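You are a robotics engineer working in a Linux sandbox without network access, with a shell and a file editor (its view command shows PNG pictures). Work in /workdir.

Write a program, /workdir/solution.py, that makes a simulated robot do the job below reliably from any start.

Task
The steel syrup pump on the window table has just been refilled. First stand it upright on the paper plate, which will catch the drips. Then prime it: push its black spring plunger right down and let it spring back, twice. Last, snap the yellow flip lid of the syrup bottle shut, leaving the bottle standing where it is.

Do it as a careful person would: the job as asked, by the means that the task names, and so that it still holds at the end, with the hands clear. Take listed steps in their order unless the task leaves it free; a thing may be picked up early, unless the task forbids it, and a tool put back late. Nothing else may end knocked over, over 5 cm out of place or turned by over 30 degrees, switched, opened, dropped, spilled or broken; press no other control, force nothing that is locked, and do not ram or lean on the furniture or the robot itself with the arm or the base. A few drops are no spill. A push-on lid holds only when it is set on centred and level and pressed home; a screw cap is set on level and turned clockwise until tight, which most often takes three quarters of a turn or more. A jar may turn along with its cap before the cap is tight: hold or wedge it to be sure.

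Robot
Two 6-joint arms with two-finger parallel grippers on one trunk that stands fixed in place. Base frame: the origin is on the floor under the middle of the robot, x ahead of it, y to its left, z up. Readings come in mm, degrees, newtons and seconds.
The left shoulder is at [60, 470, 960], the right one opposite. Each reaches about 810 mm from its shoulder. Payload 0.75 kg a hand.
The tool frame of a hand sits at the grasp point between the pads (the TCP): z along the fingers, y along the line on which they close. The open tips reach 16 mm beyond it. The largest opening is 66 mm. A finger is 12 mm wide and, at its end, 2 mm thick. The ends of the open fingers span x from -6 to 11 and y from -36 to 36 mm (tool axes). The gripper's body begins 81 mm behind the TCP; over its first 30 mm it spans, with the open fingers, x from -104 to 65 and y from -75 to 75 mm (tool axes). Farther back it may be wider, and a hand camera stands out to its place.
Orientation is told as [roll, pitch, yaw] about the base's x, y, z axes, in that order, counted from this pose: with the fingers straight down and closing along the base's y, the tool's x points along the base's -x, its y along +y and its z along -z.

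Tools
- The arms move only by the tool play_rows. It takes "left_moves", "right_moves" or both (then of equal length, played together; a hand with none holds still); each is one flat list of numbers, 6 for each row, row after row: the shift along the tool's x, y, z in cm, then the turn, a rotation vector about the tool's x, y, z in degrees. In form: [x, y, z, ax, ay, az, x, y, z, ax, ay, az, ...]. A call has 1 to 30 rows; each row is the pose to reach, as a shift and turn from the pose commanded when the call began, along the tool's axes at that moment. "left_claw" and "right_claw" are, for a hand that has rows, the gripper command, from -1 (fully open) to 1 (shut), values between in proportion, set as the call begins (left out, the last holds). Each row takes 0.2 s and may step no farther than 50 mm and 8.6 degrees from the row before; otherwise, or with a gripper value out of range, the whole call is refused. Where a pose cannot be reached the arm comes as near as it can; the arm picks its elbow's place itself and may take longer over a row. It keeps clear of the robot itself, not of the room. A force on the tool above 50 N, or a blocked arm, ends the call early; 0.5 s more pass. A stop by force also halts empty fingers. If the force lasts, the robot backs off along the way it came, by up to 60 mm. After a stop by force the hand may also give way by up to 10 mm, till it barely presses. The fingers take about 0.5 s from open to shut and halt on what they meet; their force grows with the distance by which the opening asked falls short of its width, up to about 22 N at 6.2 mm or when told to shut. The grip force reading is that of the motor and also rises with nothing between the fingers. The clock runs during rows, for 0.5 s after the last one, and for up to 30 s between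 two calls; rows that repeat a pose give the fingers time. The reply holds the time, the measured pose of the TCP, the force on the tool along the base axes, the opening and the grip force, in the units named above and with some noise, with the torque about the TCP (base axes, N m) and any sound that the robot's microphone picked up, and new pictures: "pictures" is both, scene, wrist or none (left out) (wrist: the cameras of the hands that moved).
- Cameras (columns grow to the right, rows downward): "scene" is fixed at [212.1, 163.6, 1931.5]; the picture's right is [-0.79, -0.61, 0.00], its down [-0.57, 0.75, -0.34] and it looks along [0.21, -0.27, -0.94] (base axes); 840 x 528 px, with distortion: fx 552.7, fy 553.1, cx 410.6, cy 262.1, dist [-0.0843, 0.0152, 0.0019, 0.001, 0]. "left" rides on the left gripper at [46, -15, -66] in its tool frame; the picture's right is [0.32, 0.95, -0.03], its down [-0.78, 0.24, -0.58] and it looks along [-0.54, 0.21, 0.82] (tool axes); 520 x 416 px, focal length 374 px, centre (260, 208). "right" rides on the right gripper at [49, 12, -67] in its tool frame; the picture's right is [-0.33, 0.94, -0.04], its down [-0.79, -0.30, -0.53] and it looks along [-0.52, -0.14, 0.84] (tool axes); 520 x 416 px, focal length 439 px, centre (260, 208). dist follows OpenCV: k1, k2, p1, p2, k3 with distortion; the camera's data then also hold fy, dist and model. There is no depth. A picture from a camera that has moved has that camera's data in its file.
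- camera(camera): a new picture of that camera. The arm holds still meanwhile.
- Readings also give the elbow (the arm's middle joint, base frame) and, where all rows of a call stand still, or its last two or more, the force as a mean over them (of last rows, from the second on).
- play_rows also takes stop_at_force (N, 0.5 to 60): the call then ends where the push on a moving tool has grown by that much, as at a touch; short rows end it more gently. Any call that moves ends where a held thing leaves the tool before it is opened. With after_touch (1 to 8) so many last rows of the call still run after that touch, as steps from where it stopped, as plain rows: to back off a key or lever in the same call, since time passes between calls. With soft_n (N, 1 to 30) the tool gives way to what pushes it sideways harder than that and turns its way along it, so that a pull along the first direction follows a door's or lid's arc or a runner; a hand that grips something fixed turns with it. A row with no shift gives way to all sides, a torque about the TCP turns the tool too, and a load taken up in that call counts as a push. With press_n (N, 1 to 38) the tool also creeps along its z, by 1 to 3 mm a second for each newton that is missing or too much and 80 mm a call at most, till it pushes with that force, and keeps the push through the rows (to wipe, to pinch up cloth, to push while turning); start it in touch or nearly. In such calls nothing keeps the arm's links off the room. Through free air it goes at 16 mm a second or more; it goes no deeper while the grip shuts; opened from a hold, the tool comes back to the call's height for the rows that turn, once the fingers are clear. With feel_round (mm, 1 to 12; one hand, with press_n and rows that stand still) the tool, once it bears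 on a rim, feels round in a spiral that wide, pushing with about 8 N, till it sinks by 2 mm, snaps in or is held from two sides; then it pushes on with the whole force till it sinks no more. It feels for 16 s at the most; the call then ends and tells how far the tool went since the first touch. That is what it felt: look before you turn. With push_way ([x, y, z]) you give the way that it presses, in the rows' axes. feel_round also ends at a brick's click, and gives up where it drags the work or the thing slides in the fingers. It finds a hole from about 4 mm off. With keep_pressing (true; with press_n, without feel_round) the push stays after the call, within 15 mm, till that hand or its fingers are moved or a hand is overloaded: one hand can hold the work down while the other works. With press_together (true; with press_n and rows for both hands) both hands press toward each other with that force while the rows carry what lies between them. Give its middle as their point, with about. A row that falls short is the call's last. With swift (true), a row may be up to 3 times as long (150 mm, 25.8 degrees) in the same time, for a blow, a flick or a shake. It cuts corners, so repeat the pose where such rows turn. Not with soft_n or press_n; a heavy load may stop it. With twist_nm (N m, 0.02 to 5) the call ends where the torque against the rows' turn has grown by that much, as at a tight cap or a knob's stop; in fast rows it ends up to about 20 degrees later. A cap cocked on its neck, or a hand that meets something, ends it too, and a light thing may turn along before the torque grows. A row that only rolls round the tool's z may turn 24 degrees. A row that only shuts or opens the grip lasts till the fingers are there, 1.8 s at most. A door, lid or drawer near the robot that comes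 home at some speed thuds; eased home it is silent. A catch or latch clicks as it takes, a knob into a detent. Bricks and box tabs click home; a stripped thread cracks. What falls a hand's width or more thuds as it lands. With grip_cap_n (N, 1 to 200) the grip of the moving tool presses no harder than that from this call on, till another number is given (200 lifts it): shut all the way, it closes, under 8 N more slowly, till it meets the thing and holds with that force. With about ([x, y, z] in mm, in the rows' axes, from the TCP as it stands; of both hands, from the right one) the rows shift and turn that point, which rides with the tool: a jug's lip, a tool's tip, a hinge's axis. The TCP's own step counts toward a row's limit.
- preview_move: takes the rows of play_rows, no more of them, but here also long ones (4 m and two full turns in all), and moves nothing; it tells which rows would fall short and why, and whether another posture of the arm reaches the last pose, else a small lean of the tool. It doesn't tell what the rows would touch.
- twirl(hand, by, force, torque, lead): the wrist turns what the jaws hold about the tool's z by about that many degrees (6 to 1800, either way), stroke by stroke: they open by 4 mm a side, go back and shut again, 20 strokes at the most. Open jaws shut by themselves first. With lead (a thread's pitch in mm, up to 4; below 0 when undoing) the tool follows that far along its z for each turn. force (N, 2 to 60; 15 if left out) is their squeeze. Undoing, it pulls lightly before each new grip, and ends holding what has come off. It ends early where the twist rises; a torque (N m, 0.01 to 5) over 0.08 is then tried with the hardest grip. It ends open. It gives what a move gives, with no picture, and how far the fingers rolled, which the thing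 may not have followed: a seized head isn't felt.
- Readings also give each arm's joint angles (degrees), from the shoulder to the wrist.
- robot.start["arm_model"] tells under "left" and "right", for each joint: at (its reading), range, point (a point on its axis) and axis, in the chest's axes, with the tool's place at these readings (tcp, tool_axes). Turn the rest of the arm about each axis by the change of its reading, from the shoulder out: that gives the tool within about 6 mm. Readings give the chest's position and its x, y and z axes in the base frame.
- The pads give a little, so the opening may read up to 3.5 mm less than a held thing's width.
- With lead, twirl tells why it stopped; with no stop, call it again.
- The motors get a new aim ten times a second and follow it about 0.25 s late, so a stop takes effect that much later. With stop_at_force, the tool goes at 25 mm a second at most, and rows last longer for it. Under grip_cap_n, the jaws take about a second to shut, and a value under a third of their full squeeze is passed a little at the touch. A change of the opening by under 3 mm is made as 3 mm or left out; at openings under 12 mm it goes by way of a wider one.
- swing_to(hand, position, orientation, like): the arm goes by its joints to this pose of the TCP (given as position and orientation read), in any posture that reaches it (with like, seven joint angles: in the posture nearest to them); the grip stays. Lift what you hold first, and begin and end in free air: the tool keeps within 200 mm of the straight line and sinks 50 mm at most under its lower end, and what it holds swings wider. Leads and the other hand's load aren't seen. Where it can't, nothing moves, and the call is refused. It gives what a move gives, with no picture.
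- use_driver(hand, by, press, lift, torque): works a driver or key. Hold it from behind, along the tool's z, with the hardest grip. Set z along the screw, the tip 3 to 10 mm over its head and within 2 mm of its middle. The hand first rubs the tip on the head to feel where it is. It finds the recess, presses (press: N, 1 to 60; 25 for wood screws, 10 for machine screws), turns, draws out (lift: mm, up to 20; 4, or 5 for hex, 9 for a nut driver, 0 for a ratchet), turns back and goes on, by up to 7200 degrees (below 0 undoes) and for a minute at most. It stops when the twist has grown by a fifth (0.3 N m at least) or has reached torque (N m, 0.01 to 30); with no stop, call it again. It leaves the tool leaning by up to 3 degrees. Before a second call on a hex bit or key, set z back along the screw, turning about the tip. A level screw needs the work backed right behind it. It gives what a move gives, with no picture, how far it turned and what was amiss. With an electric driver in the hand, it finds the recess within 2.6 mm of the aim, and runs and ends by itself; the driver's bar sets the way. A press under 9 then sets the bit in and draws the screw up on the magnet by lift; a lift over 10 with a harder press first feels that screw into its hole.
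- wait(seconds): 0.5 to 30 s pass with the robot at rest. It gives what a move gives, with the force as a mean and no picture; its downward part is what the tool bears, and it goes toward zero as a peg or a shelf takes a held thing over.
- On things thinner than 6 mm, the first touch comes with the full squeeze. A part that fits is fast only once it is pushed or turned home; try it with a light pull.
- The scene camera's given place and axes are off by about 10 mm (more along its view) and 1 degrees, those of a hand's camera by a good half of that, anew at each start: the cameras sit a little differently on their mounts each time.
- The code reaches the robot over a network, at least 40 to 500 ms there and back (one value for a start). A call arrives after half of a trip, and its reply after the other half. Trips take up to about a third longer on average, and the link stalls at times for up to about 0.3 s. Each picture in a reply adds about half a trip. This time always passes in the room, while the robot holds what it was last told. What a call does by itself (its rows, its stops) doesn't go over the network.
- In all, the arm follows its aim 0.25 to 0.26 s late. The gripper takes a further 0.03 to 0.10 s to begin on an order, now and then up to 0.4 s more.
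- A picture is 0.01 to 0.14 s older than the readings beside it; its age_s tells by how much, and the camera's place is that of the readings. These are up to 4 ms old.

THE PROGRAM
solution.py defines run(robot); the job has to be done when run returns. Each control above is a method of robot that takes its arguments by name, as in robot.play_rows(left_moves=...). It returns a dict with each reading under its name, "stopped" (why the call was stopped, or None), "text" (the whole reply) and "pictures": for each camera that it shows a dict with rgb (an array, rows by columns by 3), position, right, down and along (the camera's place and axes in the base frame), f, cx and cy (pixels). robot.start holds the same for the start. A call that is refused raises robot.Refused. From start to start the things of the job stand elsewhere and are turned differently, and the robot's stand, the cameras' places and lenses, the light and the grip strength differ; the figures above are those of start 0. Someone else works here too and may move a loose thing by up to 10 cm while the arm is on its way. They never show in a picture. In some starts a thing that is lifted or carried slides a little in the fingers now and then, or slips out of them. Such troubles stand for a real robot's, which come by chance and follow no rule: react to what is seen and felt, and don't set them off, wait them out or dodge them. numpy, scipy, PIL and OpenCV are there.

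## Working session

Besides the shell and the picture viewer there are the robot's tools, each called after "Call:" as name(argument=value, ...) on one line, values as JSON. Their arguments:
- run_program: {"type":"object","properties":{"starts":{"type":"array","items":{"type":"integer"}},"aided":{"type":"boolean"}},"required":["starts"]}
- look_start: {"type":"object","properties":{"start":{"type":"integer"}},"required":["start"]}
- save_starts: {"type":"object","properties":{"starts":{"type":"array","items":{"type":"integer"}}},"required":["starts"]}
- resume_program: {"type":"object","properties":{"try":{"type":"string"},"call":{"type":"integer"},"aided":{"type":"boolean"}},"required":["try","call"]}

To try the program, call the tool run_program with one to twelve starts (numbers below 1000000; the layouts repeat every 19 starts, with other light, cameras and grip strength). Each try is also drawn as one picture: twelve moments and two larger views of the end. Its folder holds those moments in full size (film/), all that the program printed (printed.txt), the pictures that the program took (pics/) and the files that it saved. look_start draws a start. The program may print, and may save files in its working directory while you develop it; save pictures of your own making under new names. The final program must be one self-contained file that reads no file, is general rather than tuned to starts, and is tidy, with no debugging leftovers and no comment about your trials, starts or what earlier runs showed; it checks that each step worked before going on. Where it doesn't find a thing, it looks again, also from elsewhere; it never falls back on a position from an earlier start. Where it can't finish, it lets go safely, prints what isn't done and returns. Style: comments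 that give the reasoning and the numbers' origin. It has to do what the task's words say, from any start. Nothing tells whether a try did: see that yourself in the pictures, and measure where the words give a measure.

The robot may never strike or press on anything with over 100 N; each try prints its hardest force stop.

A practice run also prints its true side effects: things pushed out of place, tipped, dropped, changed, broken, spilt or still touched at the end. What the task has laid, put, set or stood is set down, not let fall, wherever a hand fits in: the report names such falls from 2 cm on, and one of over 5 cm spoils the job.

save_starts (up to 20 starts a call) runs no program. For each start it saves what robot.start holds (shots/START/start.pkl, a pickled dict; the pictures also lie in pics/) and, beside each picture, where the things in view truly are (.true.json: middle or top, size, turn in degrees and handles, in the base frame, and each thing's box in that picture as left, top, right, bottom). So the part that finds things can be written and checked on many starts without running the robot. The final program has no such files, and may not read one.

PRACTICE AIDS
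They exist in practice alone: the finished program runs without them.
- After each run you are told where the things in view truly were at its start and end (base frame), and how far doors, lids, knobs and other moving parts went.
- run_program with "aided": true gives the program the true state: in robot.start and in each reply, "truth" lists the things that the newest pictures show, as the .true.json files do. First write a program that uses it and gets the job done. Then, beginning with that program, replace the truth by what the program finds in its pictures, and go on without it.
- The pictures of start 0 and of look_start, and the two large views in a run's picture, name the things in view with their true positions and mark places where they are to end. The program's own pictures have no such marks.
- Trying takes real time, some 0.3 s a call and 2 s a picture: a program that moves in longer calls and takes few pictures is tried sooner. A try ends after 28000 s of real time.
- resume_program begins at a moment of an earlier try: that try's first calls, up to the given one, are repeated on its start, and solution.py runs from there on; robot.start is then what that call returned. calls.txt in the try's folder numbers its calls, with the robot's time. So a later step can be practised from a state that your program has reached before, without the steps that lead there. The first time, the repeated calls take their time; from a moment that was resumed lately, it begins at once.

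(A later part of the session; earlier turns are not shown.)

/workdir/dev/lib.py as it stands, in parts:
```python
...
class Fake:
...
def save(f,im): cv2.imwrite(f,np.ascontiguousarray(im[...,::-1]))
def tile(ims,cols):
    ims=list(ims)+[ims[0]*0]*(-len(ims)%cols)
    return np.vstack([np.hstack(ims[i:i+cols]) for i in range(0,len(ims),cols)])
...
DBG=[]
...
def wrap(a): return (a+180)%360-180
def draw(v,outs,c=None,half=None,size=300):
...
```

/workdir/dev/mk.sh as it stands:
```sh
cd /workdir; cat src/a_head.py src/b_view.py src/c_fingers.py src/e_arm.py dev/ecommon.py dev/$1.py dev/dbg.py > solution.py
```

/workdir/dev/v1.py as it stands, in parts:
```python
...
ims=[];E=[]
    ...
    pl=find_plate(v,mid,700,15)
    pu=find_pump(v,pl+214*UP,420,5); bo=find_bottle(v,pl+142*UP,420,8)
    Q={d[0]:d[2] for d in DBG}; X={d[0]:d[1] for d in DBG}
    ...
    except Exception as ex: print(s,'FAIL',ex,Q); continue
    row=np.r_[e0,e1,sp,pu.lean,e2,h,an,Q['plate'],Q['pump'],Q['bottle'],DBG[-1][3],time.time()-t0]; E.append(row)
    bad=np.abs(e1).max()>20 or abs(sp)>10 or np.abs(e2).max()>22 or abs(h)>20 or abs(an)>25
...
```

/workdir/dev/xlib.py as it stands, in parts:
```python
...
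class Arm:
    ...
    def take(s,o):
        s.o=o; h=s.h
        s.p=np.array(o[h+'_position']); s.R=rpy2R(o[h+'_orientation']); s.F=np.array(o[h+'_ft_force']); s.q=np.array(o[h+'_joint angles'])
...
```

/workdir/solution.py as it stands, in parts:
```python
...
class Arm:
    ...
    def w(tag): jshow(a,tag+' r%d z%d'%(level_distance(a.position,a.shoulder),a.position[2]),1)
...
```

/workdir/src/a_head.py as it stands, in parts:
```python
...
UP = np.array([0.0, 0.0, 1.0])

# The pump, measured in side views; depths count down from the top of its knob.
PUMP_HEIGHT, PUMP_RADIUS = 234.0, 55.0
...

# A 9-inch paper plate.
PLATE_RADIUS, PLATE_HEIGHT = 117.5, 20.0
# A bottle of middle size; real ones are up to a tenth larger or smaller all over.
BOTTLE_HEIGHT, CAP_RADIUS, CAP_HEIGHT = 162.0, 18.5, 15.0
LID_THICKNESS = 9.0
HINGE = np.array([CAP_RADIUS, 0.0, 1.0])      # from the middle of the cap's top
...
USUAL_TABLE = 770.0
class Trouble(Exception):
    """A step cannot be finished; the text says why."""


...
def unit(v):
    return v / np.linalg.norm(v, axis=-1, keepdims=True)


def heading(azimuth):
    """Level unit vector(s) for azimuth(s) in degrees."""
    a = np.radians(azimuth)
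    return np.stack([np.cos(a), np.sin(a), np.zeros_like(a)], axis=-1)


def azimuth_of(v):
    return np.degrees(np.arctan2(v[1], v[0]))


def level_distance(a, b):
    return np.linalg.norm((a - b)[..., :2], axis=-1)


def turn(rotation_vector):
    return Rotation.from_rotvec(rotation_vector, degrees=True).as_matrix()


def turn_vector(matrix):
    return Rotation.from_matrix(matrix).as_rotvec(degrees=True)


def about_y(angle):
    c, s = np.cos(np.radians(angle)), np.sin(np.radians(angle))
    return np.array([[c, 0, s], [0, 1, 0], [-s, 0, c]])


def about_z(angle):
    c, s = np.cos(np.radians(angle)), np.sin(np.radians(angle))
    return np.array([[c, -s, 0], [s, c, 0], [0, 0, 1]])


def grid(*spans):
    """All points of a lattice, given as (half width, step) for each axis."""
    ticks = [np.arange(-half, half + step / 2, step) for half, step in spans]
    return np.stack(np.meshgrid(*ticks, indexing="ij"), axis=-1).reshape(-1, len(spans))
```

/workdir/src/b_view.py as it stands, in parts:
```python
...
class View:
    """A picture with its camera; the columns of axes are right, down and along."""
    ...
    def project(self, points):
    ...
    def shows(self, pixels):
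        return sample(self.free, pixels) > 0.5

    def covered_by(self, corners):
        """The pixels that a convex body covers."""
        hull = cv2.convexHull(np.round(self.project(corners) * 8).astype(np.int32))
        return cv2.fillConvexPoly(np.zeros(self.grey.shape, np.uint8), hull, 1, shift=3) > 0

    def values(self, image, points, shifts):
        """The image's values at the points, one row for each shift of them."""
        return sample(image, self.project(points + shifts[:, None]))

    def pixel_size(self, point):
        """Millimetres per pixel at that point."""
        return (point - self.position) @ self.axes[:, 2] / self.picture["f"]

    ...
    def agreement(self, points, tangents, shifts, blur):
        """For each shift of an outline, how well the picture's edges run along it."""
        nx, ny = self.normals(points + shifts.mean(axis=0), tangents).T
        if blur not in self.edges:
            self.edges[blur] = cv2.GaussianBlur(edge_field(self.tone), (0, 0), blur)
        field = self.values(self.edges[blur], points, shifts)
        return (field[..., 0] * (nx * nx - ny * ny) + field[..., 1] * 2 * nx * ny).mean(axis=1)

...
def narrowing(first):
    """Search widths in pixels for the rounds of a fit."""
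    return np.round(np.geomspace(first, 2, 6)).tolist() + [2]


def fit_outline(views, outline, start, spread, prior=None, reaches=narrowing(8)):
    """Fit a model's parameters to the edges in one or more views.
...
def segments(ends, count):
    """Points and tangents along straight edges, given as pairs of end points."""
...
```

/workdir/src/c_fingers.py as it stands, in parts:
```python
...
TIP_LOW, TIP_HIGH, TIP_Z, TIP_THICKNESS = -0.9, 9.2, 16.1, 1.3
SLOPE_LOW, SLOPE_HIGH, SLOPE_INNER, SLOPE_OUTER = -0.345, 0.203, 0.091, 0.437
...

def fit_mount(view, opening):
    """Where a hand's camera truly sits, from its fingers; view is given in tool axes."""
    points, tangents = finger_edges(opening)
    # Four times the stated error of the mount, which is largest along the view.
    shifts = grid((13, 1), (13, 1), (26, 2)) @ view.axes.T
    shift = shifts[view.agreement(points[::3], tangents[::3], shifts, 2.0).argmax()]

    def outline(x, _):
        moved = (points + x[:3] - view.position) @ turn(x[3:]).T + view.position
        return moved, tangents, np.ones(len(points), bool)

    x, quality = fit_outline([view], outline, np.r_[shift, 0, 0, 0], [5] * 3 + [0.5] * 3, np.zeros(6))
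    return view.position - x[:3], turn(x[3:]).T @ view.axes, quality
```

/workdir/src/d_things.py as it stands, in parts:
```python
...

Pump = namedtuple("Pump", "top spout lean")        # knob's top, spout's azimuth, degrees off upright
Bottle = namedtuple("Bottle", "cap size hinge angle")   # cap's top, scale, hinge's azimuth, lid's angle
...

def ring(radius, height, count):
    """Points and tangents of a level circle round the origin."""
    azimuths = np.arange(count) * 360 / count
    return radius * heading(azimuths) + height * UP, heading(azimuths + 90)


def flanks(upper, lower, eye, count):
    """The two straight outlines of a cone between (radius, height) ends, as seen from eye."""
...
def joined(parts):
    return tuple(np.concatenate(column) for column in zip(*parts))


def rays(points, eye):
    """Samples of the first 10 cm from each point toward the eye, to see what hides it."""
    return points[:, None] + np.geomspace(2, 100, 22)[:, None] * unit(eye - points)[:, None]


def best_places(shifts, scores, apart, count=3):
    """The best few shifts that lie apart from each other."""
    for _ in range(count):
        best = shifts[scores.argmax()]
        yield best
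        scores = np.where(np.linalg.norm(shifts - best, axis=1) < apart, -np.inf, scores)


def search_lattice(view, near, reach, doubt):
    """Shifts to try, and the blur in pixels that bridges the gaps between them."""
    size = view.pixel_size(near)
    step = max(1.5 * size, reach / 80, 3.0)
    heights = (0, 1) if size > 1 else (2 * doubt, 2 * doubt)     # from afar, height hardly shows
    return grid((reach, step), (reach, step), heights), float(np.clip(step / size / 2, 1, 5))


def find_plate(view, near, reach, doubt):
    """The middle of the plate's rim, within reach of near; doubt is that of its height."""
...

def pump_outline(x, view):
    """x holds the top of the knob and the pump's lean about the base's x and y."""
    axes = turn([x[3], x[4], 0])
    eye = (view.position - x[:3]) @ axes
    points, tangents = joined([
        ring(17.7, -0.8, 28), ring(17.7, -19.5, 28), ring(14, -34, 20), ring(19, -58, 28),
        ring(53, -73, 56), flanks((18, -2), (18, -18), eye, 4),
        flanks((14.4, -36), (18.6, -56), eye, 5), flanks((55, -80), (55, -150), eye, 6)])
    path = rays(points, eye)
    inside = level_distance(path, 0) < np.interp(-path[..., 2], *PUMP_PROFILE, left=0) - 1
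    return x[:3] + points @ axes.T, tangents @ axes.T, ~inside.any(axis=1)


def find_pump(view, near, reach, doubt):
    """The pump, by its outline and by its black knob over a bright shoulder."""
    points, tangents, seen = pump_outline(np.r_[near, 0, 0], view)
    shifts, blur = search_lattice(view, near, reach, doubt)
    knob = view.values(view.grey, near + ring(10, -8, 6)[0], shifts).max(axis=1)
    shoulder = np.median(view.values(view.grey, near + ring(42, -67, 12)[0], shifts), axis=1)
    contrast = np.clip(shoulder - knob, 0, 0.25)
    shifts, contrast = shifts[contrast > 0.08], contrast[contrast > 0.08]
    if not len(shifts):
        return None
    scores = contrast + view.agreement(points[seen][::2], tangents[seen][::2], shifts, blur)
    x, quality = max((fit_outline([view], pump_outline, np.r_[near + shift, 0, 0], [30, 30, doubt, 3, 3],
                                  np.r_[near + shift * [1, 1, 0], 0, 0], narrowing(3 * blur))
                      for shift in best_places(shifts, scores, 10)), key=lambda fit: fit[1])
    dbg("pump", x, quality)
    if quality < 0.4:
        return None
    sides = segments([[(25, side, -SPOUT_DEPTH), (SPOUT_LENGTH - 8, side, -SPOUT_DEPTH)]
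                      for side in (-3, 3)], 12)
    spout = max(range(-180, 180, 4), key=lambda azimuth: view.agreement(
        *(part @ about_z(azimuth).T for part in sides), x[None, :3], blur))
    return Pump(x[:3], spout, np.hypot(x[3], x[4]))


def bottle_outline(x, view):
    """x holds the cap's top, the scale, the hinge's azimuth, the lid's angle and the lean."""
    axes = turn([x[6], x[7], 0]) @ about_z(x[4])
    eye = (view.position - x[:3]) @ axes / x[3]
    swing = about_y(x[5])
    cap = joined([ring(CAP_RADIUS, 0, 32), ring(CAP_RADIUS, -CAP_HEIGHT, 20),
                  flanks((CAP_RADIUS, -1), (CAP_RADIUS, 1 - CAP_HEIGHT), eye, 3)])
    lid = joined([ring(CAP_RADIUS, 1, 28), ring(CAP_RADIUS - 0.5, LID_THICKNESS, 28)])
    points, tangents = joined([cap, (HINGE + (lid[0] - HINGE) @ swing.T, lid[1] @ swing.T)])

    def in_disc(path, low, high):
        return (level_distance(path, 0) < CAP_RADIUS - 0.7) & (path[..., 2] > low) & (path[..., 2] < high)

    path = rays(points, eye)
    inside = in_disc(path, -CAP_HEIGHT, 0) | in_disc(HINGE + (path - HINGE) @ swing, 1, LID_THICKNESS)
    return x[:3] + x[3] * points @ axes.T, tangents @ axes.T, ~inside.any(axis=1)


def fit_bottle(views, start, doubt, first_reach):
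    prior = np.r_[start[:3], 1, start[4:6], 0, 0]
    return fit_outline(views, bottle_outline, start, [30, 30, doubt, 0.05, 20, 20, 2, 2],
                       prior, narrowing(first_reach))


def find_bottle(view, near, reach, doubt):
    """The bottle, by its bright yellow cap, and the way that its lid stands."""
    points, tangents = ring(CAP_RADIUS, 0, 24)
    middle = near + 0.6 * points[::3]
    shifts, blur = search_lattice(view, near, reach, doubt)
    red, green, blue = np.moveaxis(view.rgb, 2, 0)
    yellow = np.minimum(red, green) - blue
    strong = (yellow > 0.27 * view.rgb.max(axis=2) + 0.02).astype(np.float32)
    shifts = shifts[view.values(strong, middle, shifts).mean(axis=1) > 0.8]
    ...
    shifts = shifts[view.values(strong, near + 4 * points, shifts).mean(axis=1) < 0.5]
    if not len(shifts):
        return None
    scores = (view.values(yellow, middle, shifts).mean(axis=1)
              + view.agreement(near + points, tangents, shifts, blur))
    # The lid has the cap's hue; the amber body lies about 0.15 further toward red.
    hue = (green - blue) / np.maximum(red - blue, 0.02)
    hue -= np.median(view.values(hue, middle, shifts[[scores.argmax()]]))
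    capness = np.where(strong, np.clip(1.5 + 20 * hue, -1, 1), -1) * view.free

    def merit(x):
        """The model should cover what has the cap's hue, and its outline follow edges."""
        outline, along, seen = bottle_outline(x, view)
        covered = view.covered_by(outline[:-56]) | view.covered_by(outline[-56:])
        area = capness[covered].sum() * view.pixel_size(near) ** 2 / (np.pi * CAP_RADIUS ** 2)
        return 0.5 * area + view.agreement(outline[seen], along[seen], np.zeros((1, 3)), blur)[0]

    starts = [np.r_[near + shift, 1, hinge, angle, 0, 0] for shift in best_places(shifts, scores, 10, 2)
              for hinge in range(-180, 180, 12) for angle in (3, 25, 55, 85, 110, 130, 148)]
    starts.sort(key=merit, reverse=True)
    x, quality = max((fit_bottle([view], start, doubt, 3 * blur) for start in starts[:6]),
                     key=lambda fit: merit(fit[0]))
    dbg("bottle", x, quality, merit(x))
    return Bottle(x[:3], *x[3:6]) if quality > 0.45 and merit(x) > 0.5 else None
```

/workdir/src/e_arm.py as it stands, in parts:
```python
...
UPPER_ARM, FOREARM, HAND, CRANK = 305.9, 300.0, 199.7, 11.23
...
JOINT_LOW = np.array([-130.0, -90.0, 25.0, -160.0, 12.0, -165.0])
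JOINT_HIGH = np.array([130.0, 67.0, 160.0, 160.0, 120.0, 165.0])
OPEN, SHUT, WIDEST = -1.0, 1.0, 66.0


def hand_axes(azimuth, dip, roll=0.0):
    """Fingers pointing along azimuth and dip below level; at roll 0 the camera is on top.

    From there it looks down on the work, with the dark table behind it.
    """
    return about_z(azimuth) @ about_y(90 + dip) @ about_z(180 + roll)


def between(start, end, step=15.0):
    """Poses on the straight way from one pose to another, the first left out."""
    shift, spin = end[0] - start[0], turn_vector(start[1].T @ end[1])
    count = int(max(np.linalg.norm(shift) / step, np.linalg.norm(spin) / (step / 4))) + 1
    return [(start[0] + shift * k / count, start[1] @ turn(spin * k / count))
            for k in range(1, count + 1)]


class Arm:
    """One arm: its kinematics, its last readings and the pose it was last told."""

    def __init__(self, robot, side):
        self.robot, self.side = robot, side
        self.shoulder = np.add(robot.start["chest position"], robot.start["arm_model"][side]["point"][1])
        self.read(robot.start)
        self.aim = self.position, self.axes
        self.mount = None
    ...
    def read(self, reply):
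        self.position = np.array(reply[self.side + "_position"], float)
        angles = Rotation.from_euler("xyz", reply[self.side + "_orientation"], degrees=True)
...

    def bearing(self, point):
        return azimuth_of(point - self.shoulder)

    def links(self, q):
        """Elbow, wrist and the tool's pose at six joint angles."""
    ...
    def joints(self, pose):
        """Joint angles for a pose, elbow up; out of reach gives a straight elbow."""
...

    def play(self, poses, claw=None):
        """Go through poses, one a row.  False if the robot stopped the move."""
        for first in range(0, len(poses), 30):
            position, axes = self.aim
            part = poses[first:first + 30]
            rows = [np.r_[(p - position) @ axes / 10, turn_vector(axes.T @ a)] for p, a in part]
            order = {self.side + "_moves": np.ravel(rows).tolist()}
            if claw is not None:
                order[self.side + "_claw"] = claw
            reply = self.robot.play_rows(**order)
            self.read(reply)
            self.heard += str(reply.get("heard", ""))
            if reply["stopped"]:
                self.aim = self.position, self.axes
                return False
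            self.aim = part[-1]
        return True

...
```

```bash
cd /workdir && python3 - <<'E'
s=open('src/d_things.py').read()
s=s.replace("def find_bottle(view, near, reach, doubt):","def find_bottle(view, near, reach, doubt, angles=(105, 120, 135, 148)):").replace("for angle in (3, 25, 55, 85, 110, 130, 148)]","for angle in angles]")
s=s.replace("0.05, 20, 20, 2, 2]","0.05, 12, 12, 2, 2]").replace("np.clip(1.5 + 20 * hue, -1, 1)","np.clip(2.2 + 25 * hue, -1, 1)")
open('src/d_things.py','w').write(s)
s=open('dev/v1.py').read().replace("    try:","    if 'cane syrup bottle' not in T: print(s,bo.hinge.round(),bo.angle.round()); continue\n    try:")
open('dev/v1.py','w').write(s)
E
python3 dev/v1.py
```

```text
1 [   3.    14.     6.8    1.    -0.8    1.5    3.     2.    34.2   -0.9   -3.8 -177.6    7.6    1.     0.8    1.     1.4    0.7]
10 -55.0 106.0
31 [ 21.2 -12.8  -8.2  -5.3   5.    1.4   0.    3.9  35.8  -3.1  -4.5 175.2  18.9   1.    0.9   0.9   0.8   0.7]
32 -7.0 118.0
48 -50.0 109.0
105 -50.0 107.0
124 -51.0 107.0
143 -50.0 107.0
mean [ 1.04 -0.1   0.44 -0.25  0.64  1.6  -0.05  1.9   0.59  0.37 -1.97  0.06 -2.26  1.    0.88  0.94  1.19  0.68] 
std [14.83 10.64 11.19  3.05  2.08  0.51  1.47  1.01  6.44  3.23  6.84 29.08  4.48  0.    0.05  0.04  0.18  0.03] 
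min [ -31.49  -20.6   -22.42   -8.76   -4.61   -0.04   -3.      0.18   -6.7    -6.83  -14.9  -177.65   -8.57    0.98    0.76    0.83    0.69    0.62] 
max [ 40.13  25.2   32.09   6.13   5.03   2.48   4.     4.06  35.79  10.65   8.54 175.24  18.92   1.     0.95   0.99   1.49   0.75]
```

```bash
cd /workdir && python3 - <<'E'
s=open('src/d_things.py').read()
s=s.replace('''        """The model should cover what has the cap's hue, and its outline follow edges."""''','''        """The model should cover what has the cap's hue, with its outline along edges.

        Lid and cap have the same size; the cap is the brighter of the two.
        """''')
s=s.replace('''        return 0.5 * area + view.agreement(outline[seen], along[seen], np.zeros((1, 3)), blur)[0]''','''        return (0.5 * area + view.agreement(outline[seen], along[seen], np.zeros((1, 3)), blur)[0]
                + 2 * view.values(yellow, middle - near, x[None, :3]).mean())''')
s=s.replace("merit(x) > 0.5","merit(x) > 1")
open('src/d_things.py','w').write(s)
s=open('src/c_fingers.py').read()
s=s.replace('''def fit_mount(''','''def finger_corners(opening, side, backs):
    """The corners of one finger's cross sections, at these distances back from its end."""
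    return np.array([(x, side * (opening / 2 + y), TIP_Z - back) for back in backs
                     for x in (TIP_LOW + SLOPE_LOW * back, TIP_HIGH + SLOPE_HIGH * back)
                     for y in (0, TIP_THICKNESS + SLOPE_OUTER * back)])


def fit_mount(''')
open('src/c_fingers.py','w').write(s)
E
cat >> dev/lib.py <<'E'
def noteview(k):
    v=View(k['picture'],k['position'],k['axes'])
    if k.get('tool') is not None:
        for side in(-1,1): v.free[v.covered_by(k['tool'][0]+finger_corners(k['opening']-2,side,(-1,60))@k['tool'][1].T)]=0
    return v
E
cat > dev/v3.py <<'E'
exec(open('/workdir/dev/lib.py').read())
import time
rng=np.random.default_rng(0); ims=[]
for run_ in('007_start0','008_start0','008_start13','008_start5'):
    for n,k,o in pickle.load(open(f'runs/{run_}/log.pkl','rb')):
        if n!='note' or k['tag'] not in('pump','pre','at','cap'): continue
        v=noteview(k); T=k['truth']; DBG.clear(); t0=time.time()
        if k['tag']=='cap':
            b=T['cane syrup bottle']; c=np.r_[b['centre'][:2],b['foot_top_z'][1]]; l=T['cane syrup bottle flip lid']
            f=find_bottle(v,c+rng.normal(0,10,3),60,10,(3,25,55,85,105,120,135,148)); x=DBG[-1][1]; o=bottle_outline(x,v)
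            print(len(ims),'cap',x[:3]-c,x[3:],'true',l['now'],np.round(DBG[-1][2:],2),round(time.time()-t0,1))
        else:
            c=np.array(T['maple syrup pump head']['handles'][0]); close=k['tag']!='pump'
            f=find_pump(v,c+rng.normal(0,2 if close else 10,3),*((15,3) if close else (60,10)))
            if not DBG: print('none'); continue
            x=DBG[-1][1]; o=pump_outline(x,v)
            print(len(ims),k['tag'],x[:3]-c,x[3:],f and wrap(f.spout-T['maple syrup pump']['yaw']+90),np.round(DBG[-1][2:],2),round(time.time()-t0,1))
        ims.append(draw(v,[o[0][o[2]&v.shows(v.project(o[0]))]],size=260))
save('/tmp/a.png',tile(ims,6))
E
python3 dev/v1.py | tail -8; python3 dev/v3.py
```

```text
48 -50.0 109.0
105 -50.0 107.0
124 -51.0 107.0
143 -50.0 107.0
mean [ 1.04 -0.1   0.44 -0.25  0.64  1.6  -0.05  1.9  -0.42  0.42 -1.95  0.15 -2.56  1.    0.88  0.94  2.24  0.74] 
std [14.83 10.64 11.19  3.05  2.08  0.51  1.47  1.01  2.91  3.25  6.82  2.27  3.72  0.    0.05  0.03  0.23  0.02] 
min [-31.49 -20.6  -22.42  -8.76  -4.61  -0.04  -3.     0.18  -6.7   -6.83 -14.9   -8.82  -8.49   0.98   0.76   0.83   1.7    0.68] 
max [40.13 25.2  32.09  6.13  5.03  2.48  4.    4.06  7.01 10.65  8.54  4.82 10.09  1.    0.95  0.99  2.79  0.79]
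0 pump [ 8.72 -8.55 -0.45] [-1.62 -0.03] 0.0 [0.56] 0.1
1 pump [-2.67 -8.    9.58] [ 0.95 -3.9 ] 80.0 [0.53] 0.1
2 pre [ 5.26 -4.43  4.13] [-1.9   2.34] -176.0 [0.44] 0.1
3 at [ 3.82 -5.23  3.89] [0.44 0.28] 152.0 [0.55] 0.1
4 pump [-0.95 -7.86  8.86] [ 1.49 -4.2 ] -113.0 [0.5] 0.1
5 pump [12.99 -6.21  0.7 ] [-0.25  1.47] -173.0 [0.68] 0.1
6 pump [ 5.68 -5.72 -1.88] [0.34 2.35] 71.0 [0.58] 0.1
7 pump [-0.01 -4.85  7.29] [ 0.02 -0.26] -1.0 [0.59] 0.1
8 cap [ 0.25 -7.94  0.21] [  1.04   3.48 123.88  -0.82  -0.38] true 124.1 [0.93 2.17] 0.6
9 cap [ 3.08 -1.26  4.53] [  1.01   3.06 125.08  -0.54  -0.63] true 124.1 [0.86 2.23] 0.6
10 cap [ 2.24 -7.51  6.44] [  1.03 166.47 -14.37  -0.22   0.42] true 5.5 [0.52 1.94] 0.6
11 cap [-0.2   0.01  4.1 ] [ 1.   58.89  4.62  0.21  0.65] true 5.5 [0.98 2.25] 0.6
12 cap [0.08 0.55 3.51] [ 0.99 23.21  3.6   0.64  0.09] true -0.0 [0.98 2.13] 0.6
13 pump [11.28 -6.64  1.57] [0.43 2.15] -176.0 [0.62] 0.1
14 at [ 5.35 -4.85  3.17] [0.35 1.64] 176.0 [0.57] 0.1
15 pump [ 5.82 -6.23 -0.3 ] [1.   1.61] 111.0 [0.58] 0.1
none
16 pump [ 9.42 10.52 12.09] [-0.08 -0.41] 115.0 [0.64] 0.1
17 at [ 5.69 12.29  7.14] [-0.6   0.68] -169.0 [0.56] 0.1
18 pump [ -3.25 -37.41  -3.08] [ 1.56 -1.37] 107.0 [0.41] 0.1
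19 at [-4.74  7.53  1.79] [-0.46 -1.76] None [0.11] 0.1
20 pump [-1.01  2.8  -8.91] [-1.28  3.61] -167.0 [0.58] 0.1
21 at [-4.83  0.91 -1.73] [ 0.27 -2.26] -179.0 [0.4] 0.1
22 pump [-5.76  4.53 -3.46] [1.26 1.03] 4.0 [0.57] 0.1
none
```

View /tmp/a.png

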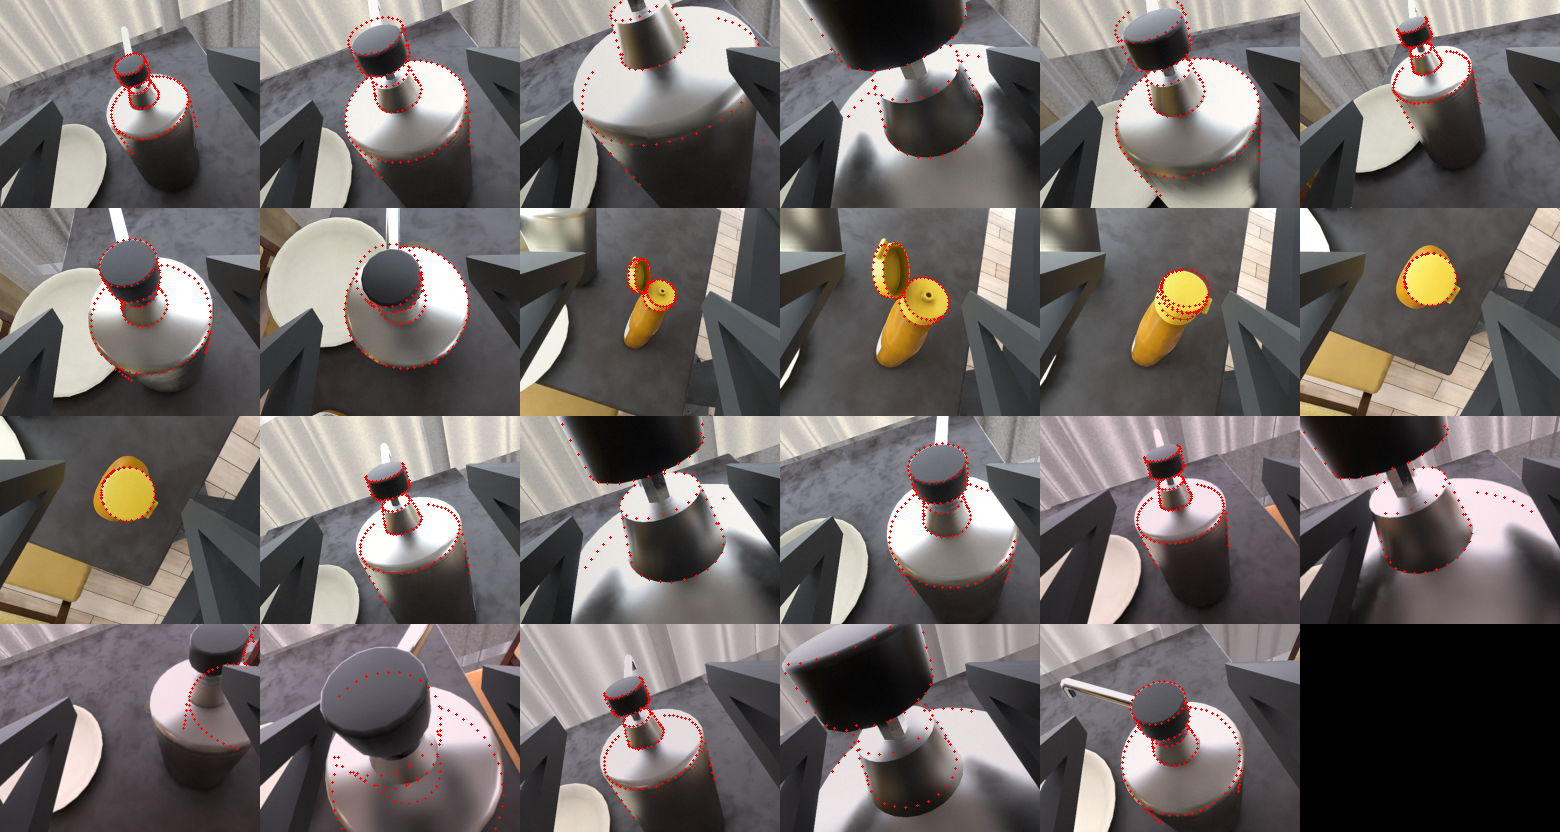

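```bash
cd /workdir && cat > dev/v4.py <<'E'
exec(open('/workdir/dev/lib.py').read())
V=[]
for run_ in('007_start0','008_start0','008_start13','008_start5'):
    for n,k,o in pickle.load(open(f'runs/{run_}/log.pkl','rb')):
        if n=='note' and k['tag'] in('pump','pre','at'):
            v=noteview(k); v.c=np.array(k['truth']['maple syrup pump head']['handles'][0]); v.run=run_; v.tag=k['tag']; V.append(v)
V=[v for i,v in enumerate(V) if i not in(14,15,19)]
def outl(x,S,view):
    rk,dk,rn,dn,rb,db,ra,da,rc,dc,rt=S
    axes=turn([x[3],x[4],0]); eye=(view.position-x[:3])@axes
    parts=[ring(rt,-0.5,28),ring(rk,-dk,28),ring(rn,-dn,20),ring(rb,-db,28),flanks((rk,-3),(rk,-dk+1),eye,5),flanks((rn,-dn),(rb,-db),eye,6),flanks((55,-82),(55,-150),eye,8)]
    P,T=joined(parts)
    prof=np.array([(0,rk),(dk,rk),(dk+.1,4.5),(dn-.1,4.5),(dn,rn),(db,rb),(da,ra),(dc,rc),(80,55),(234,55)]).T
    A,TA=ring(ra,-da,56); C,TC=ring(rc,-dc,56); rad=unit(A*[1,1,0])
    def faces(p,dr,dd): return ((rad*dd+dr*UP)*(eye-p)).sum(1)>0
    sa=faces(A,ra-rb,da-db)&~faces(A,rc-ra,dc-da); sc=faces(C,rc-ra,dc-da)&~faces(C,0,1)
    sil=np.r_[np.ones(len(P),bool),sa,sc]; P=np.r_[P,A,C]; T=np.r_[T,TA,TC]
    path=rays(P,eye); inside=level_distance(path,0)<np.interp(-path[...,2],*prof,left=0)-1
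    return x[:3]+P@axes.T,T@axes.T,~inside.any(1)&sil
S=np.array([18,19.5,14,34,19,58,51,68,55,74,17.6])
off={'007_start0':[5,-5,3],'008_start0':[5,-5,3],'008_start13':[6,11,7],'008_start5':[-4,2,-4]}
X=[np.r_[v.c+off[v.run],0,0] for v in V]
for it in range(4):
    for i,v in enumerate(V):
        if it<2:
            P,T,s=outl(X[i],S,v); sh=grid((10,1),(10,1),(10,2)); X[i][:3]+=sh[v.agreement(P[s],T[s],sh,3.).argmax()]
        X[i],q=fit_outline([v],lambda x,v:outl(x,S,v),X[i],[30,30,30,3,3],np.r_[X[i][:3],0,0]); v.q=q; v.i=i
    z,q=fit_outline(V,lambda z,v:outl(z[11+5*v.i:16+5*v.i],z[:11],v),np.r_[S,np.ravel(X)],np.r_[[.05,3,3,3,3,3,3,3,.05,3,1],[30,30,30,3,3]*len(V)],reaches=(5,3) if it<2 else (3,2))
    S=z[:11]; X=list(z[11:].reshape(-1,5)); print(S,q)
ims=[]
for v,x in zip(V,X):
    print(v.run,v.tag,x[:3]-v.c,x[3:],round(v.q,2)); o=outl(x,S,v); ims.append(draw(v,[o[0][o[2]&v.shows(v.project(o[0]))]],size=390))
save('/tmp/a.png',tile([ims[i] for i in(1,2,3,6,7,11,13,15)],4))
E
python3 dev/v4.py
```

```text
[17.96 18.96 14.25 34.83 19.38 58.   53.16 65.92 55.01 69.26 17.65] 0.6611592971831854
[17.92 18.5  14.23 34.49 19.52 57.33 52.58 64.26 55.01 68.53 17.4 ] 0.7704289243362629
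[17.92 18.35 14.24 34.39 19.66 57.09 52.43 64.21 55.01 68.79 17.13] 0.7852995810909981
[17.91 18.29 14.19 34.41 19.87 56.72 52.48 64.45 55.01 69.08 16.93] 0.7917128457584922
007_start0 pump [ 5.23 -9.    1.62] [0.62 0.25] 0.77
007_start0 pump [ 5.46 -6.5   2.  ] [ 0.33 -0.06] 0.78
007_start0 pre [ 4.61 -5.92  2.92] [ 0.29 -0.3 ] 0.8
007_start0 at [ 4.57 -5.16  2.31] [ 0.33 -0.23] 0.61
007_start0 pump [ 7.25 -5.96  2.19] [0.48 0.09] 0.8
007_start0 pump [10.41 -7.72  1.57] [0.5  0.08] 0.86
007_start0 pump [ 5.35 -5.62 -1.58] [-0.18  0.88] 0.8
007_start0 pump [ 2.58 -3.7  -2.73] [-0.04  0.7 ] 0.68
008_start0 pump [ 5.83 -6.95  3.9 ] [ 0.58 -0.3 ] 0.83
008_start0 at [ 3.57 -4.85  3.25] [ 0.29 -0.57] 0.75
008_start0 pump [ 4.62 -6.    0.31] [0.26 0.09] 0.8
008_start0 at [ 4.44 -4.52  1.82] [ 0.21 -0.28] 0.7
008_start13 pump [ 6.73 10.77 12.93] [-0.3  -1.93] 0.85
008_start13 at [ 3.95 12.07  7.08] [-0.26 -1.76] 0.78
008_start5 pump [-4.59  1.81 -7.32] [-0.92  1.98] 0.84
008_start5 at [-3.66  1.15 -3.8 ] [-0.8   2.09] 0.68
008_start5 pump [-5.96  5.02 -2.77] [-0.6  1.4] 0.85
```

View /tmp/a.png

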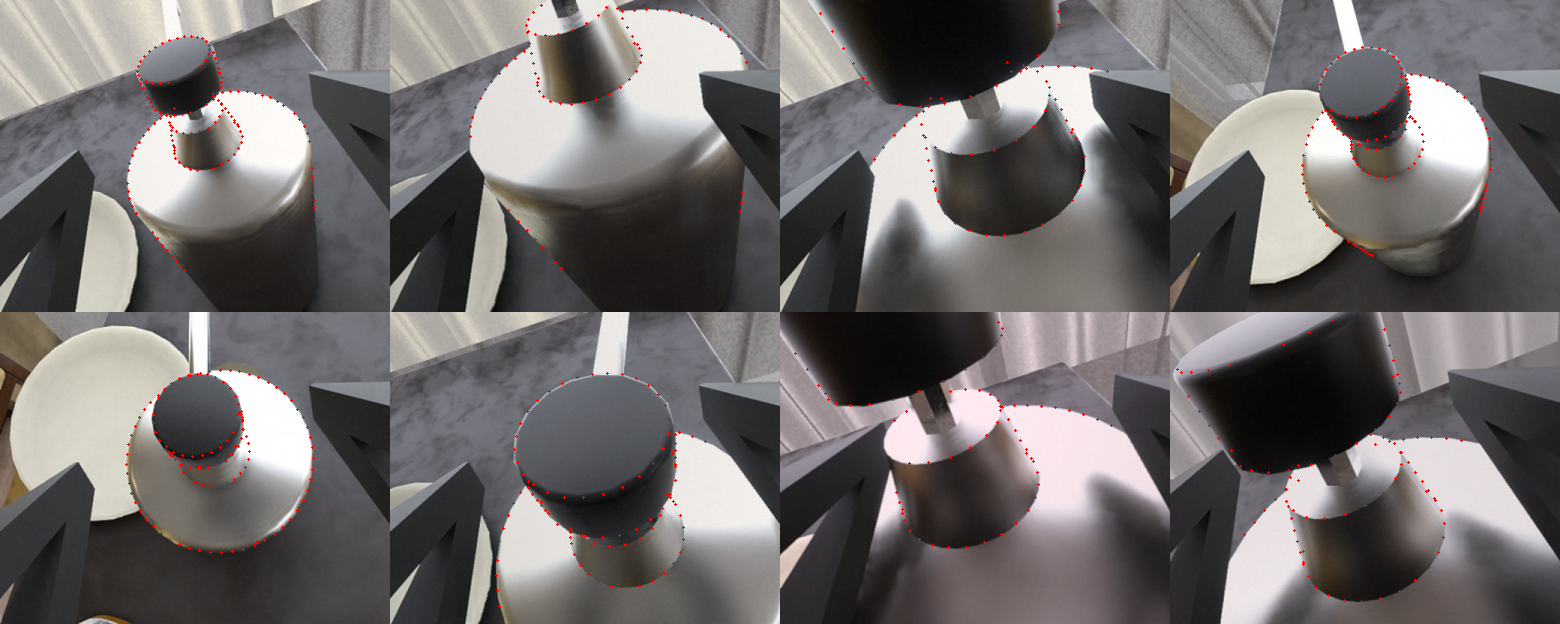

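```bash
cd /workdir && python3 - <<'E'
s=open('src/d_things.py').read()
a=s.index('Pump = namedtuple'); b=s.index('def ring(')
s=s[:a]+'''# The top of the knob, the spout's azimuth, and degrees off upright.
Pump = namedtuple("Pump", "top spout lean")
# The middle of the cap's top, the scale, the hinge's azimuth from there, and the lid's angle.
Bottle = namedtuple("Bottle", "cap size hinge angle")


'''+s[b:]
a=s.index('def pump_outline'); b=s.index('def bottle_outline')
s=s[:a]+'''def pump_outline(x, view):
    """x holds the top of the knob and the pump's lean about the base's x and y."""
    axes = turn([x[3], x[4], 0])
    eye = (view.position - x[:3]) @ axes
    points, tangents = joined([
        ring(*SHOULDER, 48), ring(*BODY_TOP, 48), ring(*KNOB_TOP, 28), ring(*KNOB_FOOT, 28),
        ring(*NECK_TOP, 20), ring(*NECK_FOOT, 28), flanks((KNOB_FOOT[0], -3), KNOB_FOOT, eye, 4),
        flanks(NECK_TOP, NECK_FOOT, eye, 5), flanks(BODY_TOP, (BODY_TOP[0], -150), eye, 6)])
    path = rays(points, eye)
    radii, heights = np.transpose(PUMP_PROFILE)
    seen = (level_distance(path, 0) > np.interp(-path[..., 2], -heights, radii, left=0) - 1).all(axis=1)
    # The rounded shoulder shows an edge only where its surface turns away from the eye.
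    sight = eye - points[:48]
    outward, upward = (sight * unit(points[:48] * [1, 1, 0])).sum(axis=1), sight[:, 2]
    bevel = 2 * outward + upward > 0
    seen[:96] &= np.r_[~bevel, bevel & (outward < 0.1 * upward)]
    return x[:3] + points @ axes.T, tangents @ axes.T, seen


def find_pump(view, near, reach, doubt, spout=None):
    """The pump, by its outline and by its black knob over a bright shoulder."""
    points, tangents, seen = pump_outline(np.r_[near, 0, 0], view)
    shifts, blur = search_lattice(view, near, reach, doubt)
    knob = view.values(view.grey, near + ring(10, -8, 6)[0], shifts).max(axis=1)
    shoulder = np.percentile(view.values(view.grey, near + ring(42, -62, 12)[0], shifts), 60, axis=1)
    contrast = np.clip(shoulder - knob, 0, 0.25)
    shifts, contrast = shifts[contrast > 0.08], contrast[contrast > 0.08]
    if not len(shifts):
        return None
    scores = contrast + view.agreement(points[seen][::2], tangents[seen][::2], shifts, blur)
    x, quality = max((fit_outline([view], pump_outline, np.r_[near + shift, 0, 0], [30, 30, doubt, 3, 3],
                                  np.r_[near + shift * [1, 1, 0], 0, 0], narrowing(3 * blur))
                      for shift in best_places(shifts, scores, 10)), key=lambda fit: fit[1])
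    dbg("pump", x, quality, scores.max())
    if quality < 0.5 or scores.max() < 0.4:
        return None
    if spout is None:
        sides = segments([[(25, y, -SPOUT_DEPTH), (SPOUT_LENGTH - 8, y, -SPOUT_DEPTH)] for y in (-3, 3)], 12)
        spout = max(range(-180, 180, 4), key=lambda azimuth: view.agreement(
            *(part @ about_z(azimuth).T for part in sides), x[None, :3], blur))
    return Pump(x[:3], spout, np.hypot(x[3], x[4]))


'''+s[b:]
s=s.replace('''    """x holds the cap's top, the scale, the hinge's azimuth, the lid's angle and the lean."""
    axes = turn([x[6], x[7], 0]) @ about_z(x[4])
    eye = (view.position - x[:3]) @ axes / x[3]''','''    """x holds the bottle's foot, its scale, the hinge's azimuth, the lid's angle and the lean.

    One picture cannot tell size from distance, but the foot has to be on the table.
    """
    axes = turn([x[6], x[7], 0]) @ about_z(x[4])
    top = x[:3] + x[3] * BOTTLE_HEIGHT * UP
    eye = (view.position - top) @ axes / x[3]''').replace("return x[:3] + x[3] * points @ axes.T","return top + x[3] * points @ axes.T")
a=s.index('def fit_bottle'); b=s.index('def find_bottle')
s=s[:a]+s[b:]
s=s.replace('''def find_bottle(view, near, reach, doubt, angles=(105, 120, 135, 148)):
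    """The bottle, by its bright yellow cap, and the way that its lid stands."""
''','''def find_bottle(view, foot, reach, doubt, hinge=None):
    """The bottle, by its bright yellow cap, and the way that its lid stands.

    A lid that is down hides where its hinge is, so it is looked for only with hinge given.
    """
    near = foot + BOTTLE_HEIGHT * UP
''')
s=s.replace("view.values(yellow, middle - near, x[None, :3]).mean())","view.values(yellow, middle - near, outline[None, :32].mean(axis=1)).mean())")
a=s.index('    starts = [np.r_[near + shift, 1, hinge')
s=s[:a]+'''    lids = list(itertools.product(range(-180, 180, 12), (100, 118, 134, 148)))
    if hinge is not None:
        lids += [(hinge, angle) for angle in (3, 20, 40, 60, 80)]
    starts = sorted((np.r_[foot + shift, 1, lid, 0, 0] for shift in best_places(shifts, scores, 10)
                     for lid in lids), key=merit, reverse=True)
    x, quality = max((fit_outline([view], bottle_outline, start, [30, 30, doubt, 0.05, 12, 12, 2, 2],
                                  np.r_[start[:2], foot[2], start[3:]], narrowing(3 * blur))
                      for start in starts[:6]), key=lambda fit: merit(fit[0]))
    dbg("bottle", x, quality, merit(x))
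    if quality < 0.5 or merit(x) < 1:
        return None
    return Bottle(x[:3] + x[3] * BOTTLE_HEIGHT * UP, *x[3:6])


'''
s=s.replace("heights = (0, 1) if size > 1 else (2 * doubt, 2 * doubt) ","heights = (0, 1) if size > 1 else (2 * doubt, doubt) ")
open('src/d_things.py','w').write(s)

s=open('src/a_head.py').read()
a=s.index('# The pump, measured'); b=s.index('# A 9-inch')
s=s[:a]+'''# The pump's outline, fitted to close pictures: (radius, height from the top of the knob).
PUMP_HEIGHT, PUMP_RADIUS = 234.0, 55.0
KNOB_TOP, KNOB_FOOT = (17.2, -0.7), (18.0, -18.3)
NECK_TOP, NECK_FOOT = (14.2, -34.4), (19.9, -56.7)
SHOULDER, BODY_TOP = (52.5, -64.4), (PUMP_RADIUS, -69.0)
PUMP_PROFILE = [KNOB_TOP, KNOB_FOOT, (4.5, -18.4), (4.5, -34.3), NECK_TOP, NECK_FOOT, SHOULDER, BODY_TOP]
SPOUT_LENGTH, SPOUT_DEPTH = 100.0, 10.0
STROKE = 13.0                # the plunger's travel, a little less than its bare stem

'''+s[b:]
s=s.replace('''def level_distance(''','''def wrapped(angle):
    return (angle + 180) % 360 - 180


def at_height(point, height):
    return np.r_[point[:2], height]


def level_distance(''')
open('src/a_head.py','w').write(s)

s=open('src/e_arm.py').read()
open('dev/old_arm.py','w').write(s)
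a=s.index('class Arm:'); b=s.index('    def bearing'); c=s.index('    def play(')
s=s[:a].replace('''OPEN, SHUT, WIDEST = -1.0, 1.0, 66.0
''','''# Folded up beside the table, as the left arm stands when the robot starts.
PARKED = np.array([0.0, -19.0, 90.0, 0.0, 109.0, 0.0])
OPEN, SHUT, WIDEST = -1.0, 1.0, 66.0

# Measured by moving each joint to and fro, with and without a load.
STIFFNESS = np.array([2.0, 2.3, 4.0, 0.7, 1.0, 0.5])      # N m per degree
FRICTION = np.array([0.0, 0.8, 0.4, 0.1, 0.1, 0.1])       # degrees of lag, on the low side
OWN_SAG = 2.0                                             # the empty arm sags as under this load

# Balls (x, y, z, radius; tool axes) that cover the gripper behind its fingers:
# the rail, the camera, the bracket opposite, the motor and the wrist.
HAND_BALLS = np.array([(x, y, -97, 21) for x in (-15, 5) for y in (-56, -19, 19, 56)]
                      + [(50, 0, -82, 32), (-60, 0, -115, 26), (-95, 0, -122, 30),
                         (0, 0, -140, 42), (0, 0, -195, 42)], float)
''').replace('''def hand_axes(azimuth, dip, roll=0.0):
    """Fingers pointing along azimuth and dip below level; at roll 0 the camera is on top.''','''def hand_axes(azimuth, dip):
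    """Fingers pointing along azimuth and dip below level, with the camera on top.''').replace("about_z(180 + roll)","about_z(180)")+'''def allowed(path):
    return bool(np.all((np.array(path) > JOINT_LOW) & (np.array(path) < JOINT_HIGH)))


def ramp(start, end, count):
    """Evenly spaced values from start to end, the first left out."""
    return list(np.linspace(start, end, count + 1)[1:])


class Arm:
    """One arm: its kinematics, its last readings and the pose it was last told."""

    def __init__(self, robot, side):
        self.robot, self.side = robot, side
        self.shoulder = np.add(robot.start["chest position"], robot.start["arm_model"][side]["point"][1])
        self.read(robot.start)
        self.aim = self.position, self.axes
        self.way = np.zeros(6)          # the sense in which each joint was last driven
        self.mount = None
        self.heard = ""

    def read(self, reply):
        self.position = np.array(reply[self.side + "_position"], float)
        angles = Rotation.from_euler("xyz", reply[self.side + "_orientation"], degrees=True)
        self.axes = angles.as_matrix() @ np.diag([-1.0, 1.0, -1.0])
        self.q = self.joints((self.position, self.axes))
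        self.force = np.array(reply[self.side + "_ft_force"], float)
        self.opening = reply[self.side + "_opening"]

'''+s[b:c]+'''    def pose(self, q):
        return self.links(q)[2]

    def tipped(self, q, azimuth, height):
        """The posture with q's first three joints whose hand is tipped to bring the tool to height."""
        wrist = self.links(q)[1]
        axes = hand_axes(azimuth, np.degrees(np.arcsin(np.clip((wrist[2] - height) / HAND, -1, 1))))
        return self.joints((wrist + HAND * axes[:, 2], axes))

    def give(self, q):
        """Degrees by which each joint yields to a newton hanging on the tool."""
        drops = [self.pose(q)[0][2] - self.pose(q + step)[0][2] for step in 0.01 * np.eye(6)]
        return np.array(drops) / 1000 / np.radians(0.01) / STIFFNESS

    def balls(self, path, opening):
        """Centres and radii of balls that cover fingers, hand and forearm along a path."""
        fingers = np.concatenate([finger_corners(opening, side, (0, 12, 24, 36, 50, 70, 95)) for side in (-1, 1)])
        hand = np.r_[fingers, HAND_BALLS[:, :3]]
        centres = [np.r_[position + hand @ axes.T, np.linspace(elbow, wrist, 6)]
                   for elbow, wrist, (position, axes) in map(self.links, path)]
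        return np.array(centres), np.r_[np.zeros(len(fingers)), HAND_BALLS[:, 3], np.full(6, 40.0)]

    def play(self, poses, claw=None):
        """Go through poses, a row each.  A stop by the robot means that something is amiss."""
        poses = [pose for pair in itertools.pairwise([self.aim] + poses) for pose in between(*pair, 33)]
        for first in range(0, len(poses), 30):
            position, axes = self.aim
            part = poses[first:first + 30]
            rows = [np.r_[(p - position) @ axes / 10, turn_vector(axes.T @ a)] for p, a in part]
            order = {self.side + "_moves": np.ravel(rows).tolist()}
            if claw is not None:
                order[self.side + "_claw"] = claw
            reply = self.robot.play_rows(**order)
            self.read(reply)
            self.heard += str(reply.get("heard", ""))
            self.aim = (self.position, self.axes) if reply["stopped"] else part[-1]
            if reply["stopped"]:
                raise Stopped(reply["stopped"])

    def follow(self, path, load=None, push=0.0):
        """Lead the joints along a path, each aimed ahead by what friction and load take.

        With load given, the sag is reckoned from it.  Otherwise it is taken as it reads
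        now, so that repeating a move removes its error; push adds that much downward force.
        """
        sag = self.q + FRICTION * self.way - self.joints(self.aim) - push * self.give(self.q)
        poses = []
        for last, q in itertools.pairwise([self.q] + path):
            self.way = np.where(np.abs(q - last) > 0.03, np.sign(q - last), self.way)
            if load is not None:
                sag = (OWN_SAG + load) * self.give(q)
            poses.append(self.pose(q + FRICTION * self.way - sag))
        # Taking up the slack is spread over some rows; the last row lets the arm come to rest.
        self.play(between(self.aim, poses[0], 12) + poses[1:] + poses[-1:])

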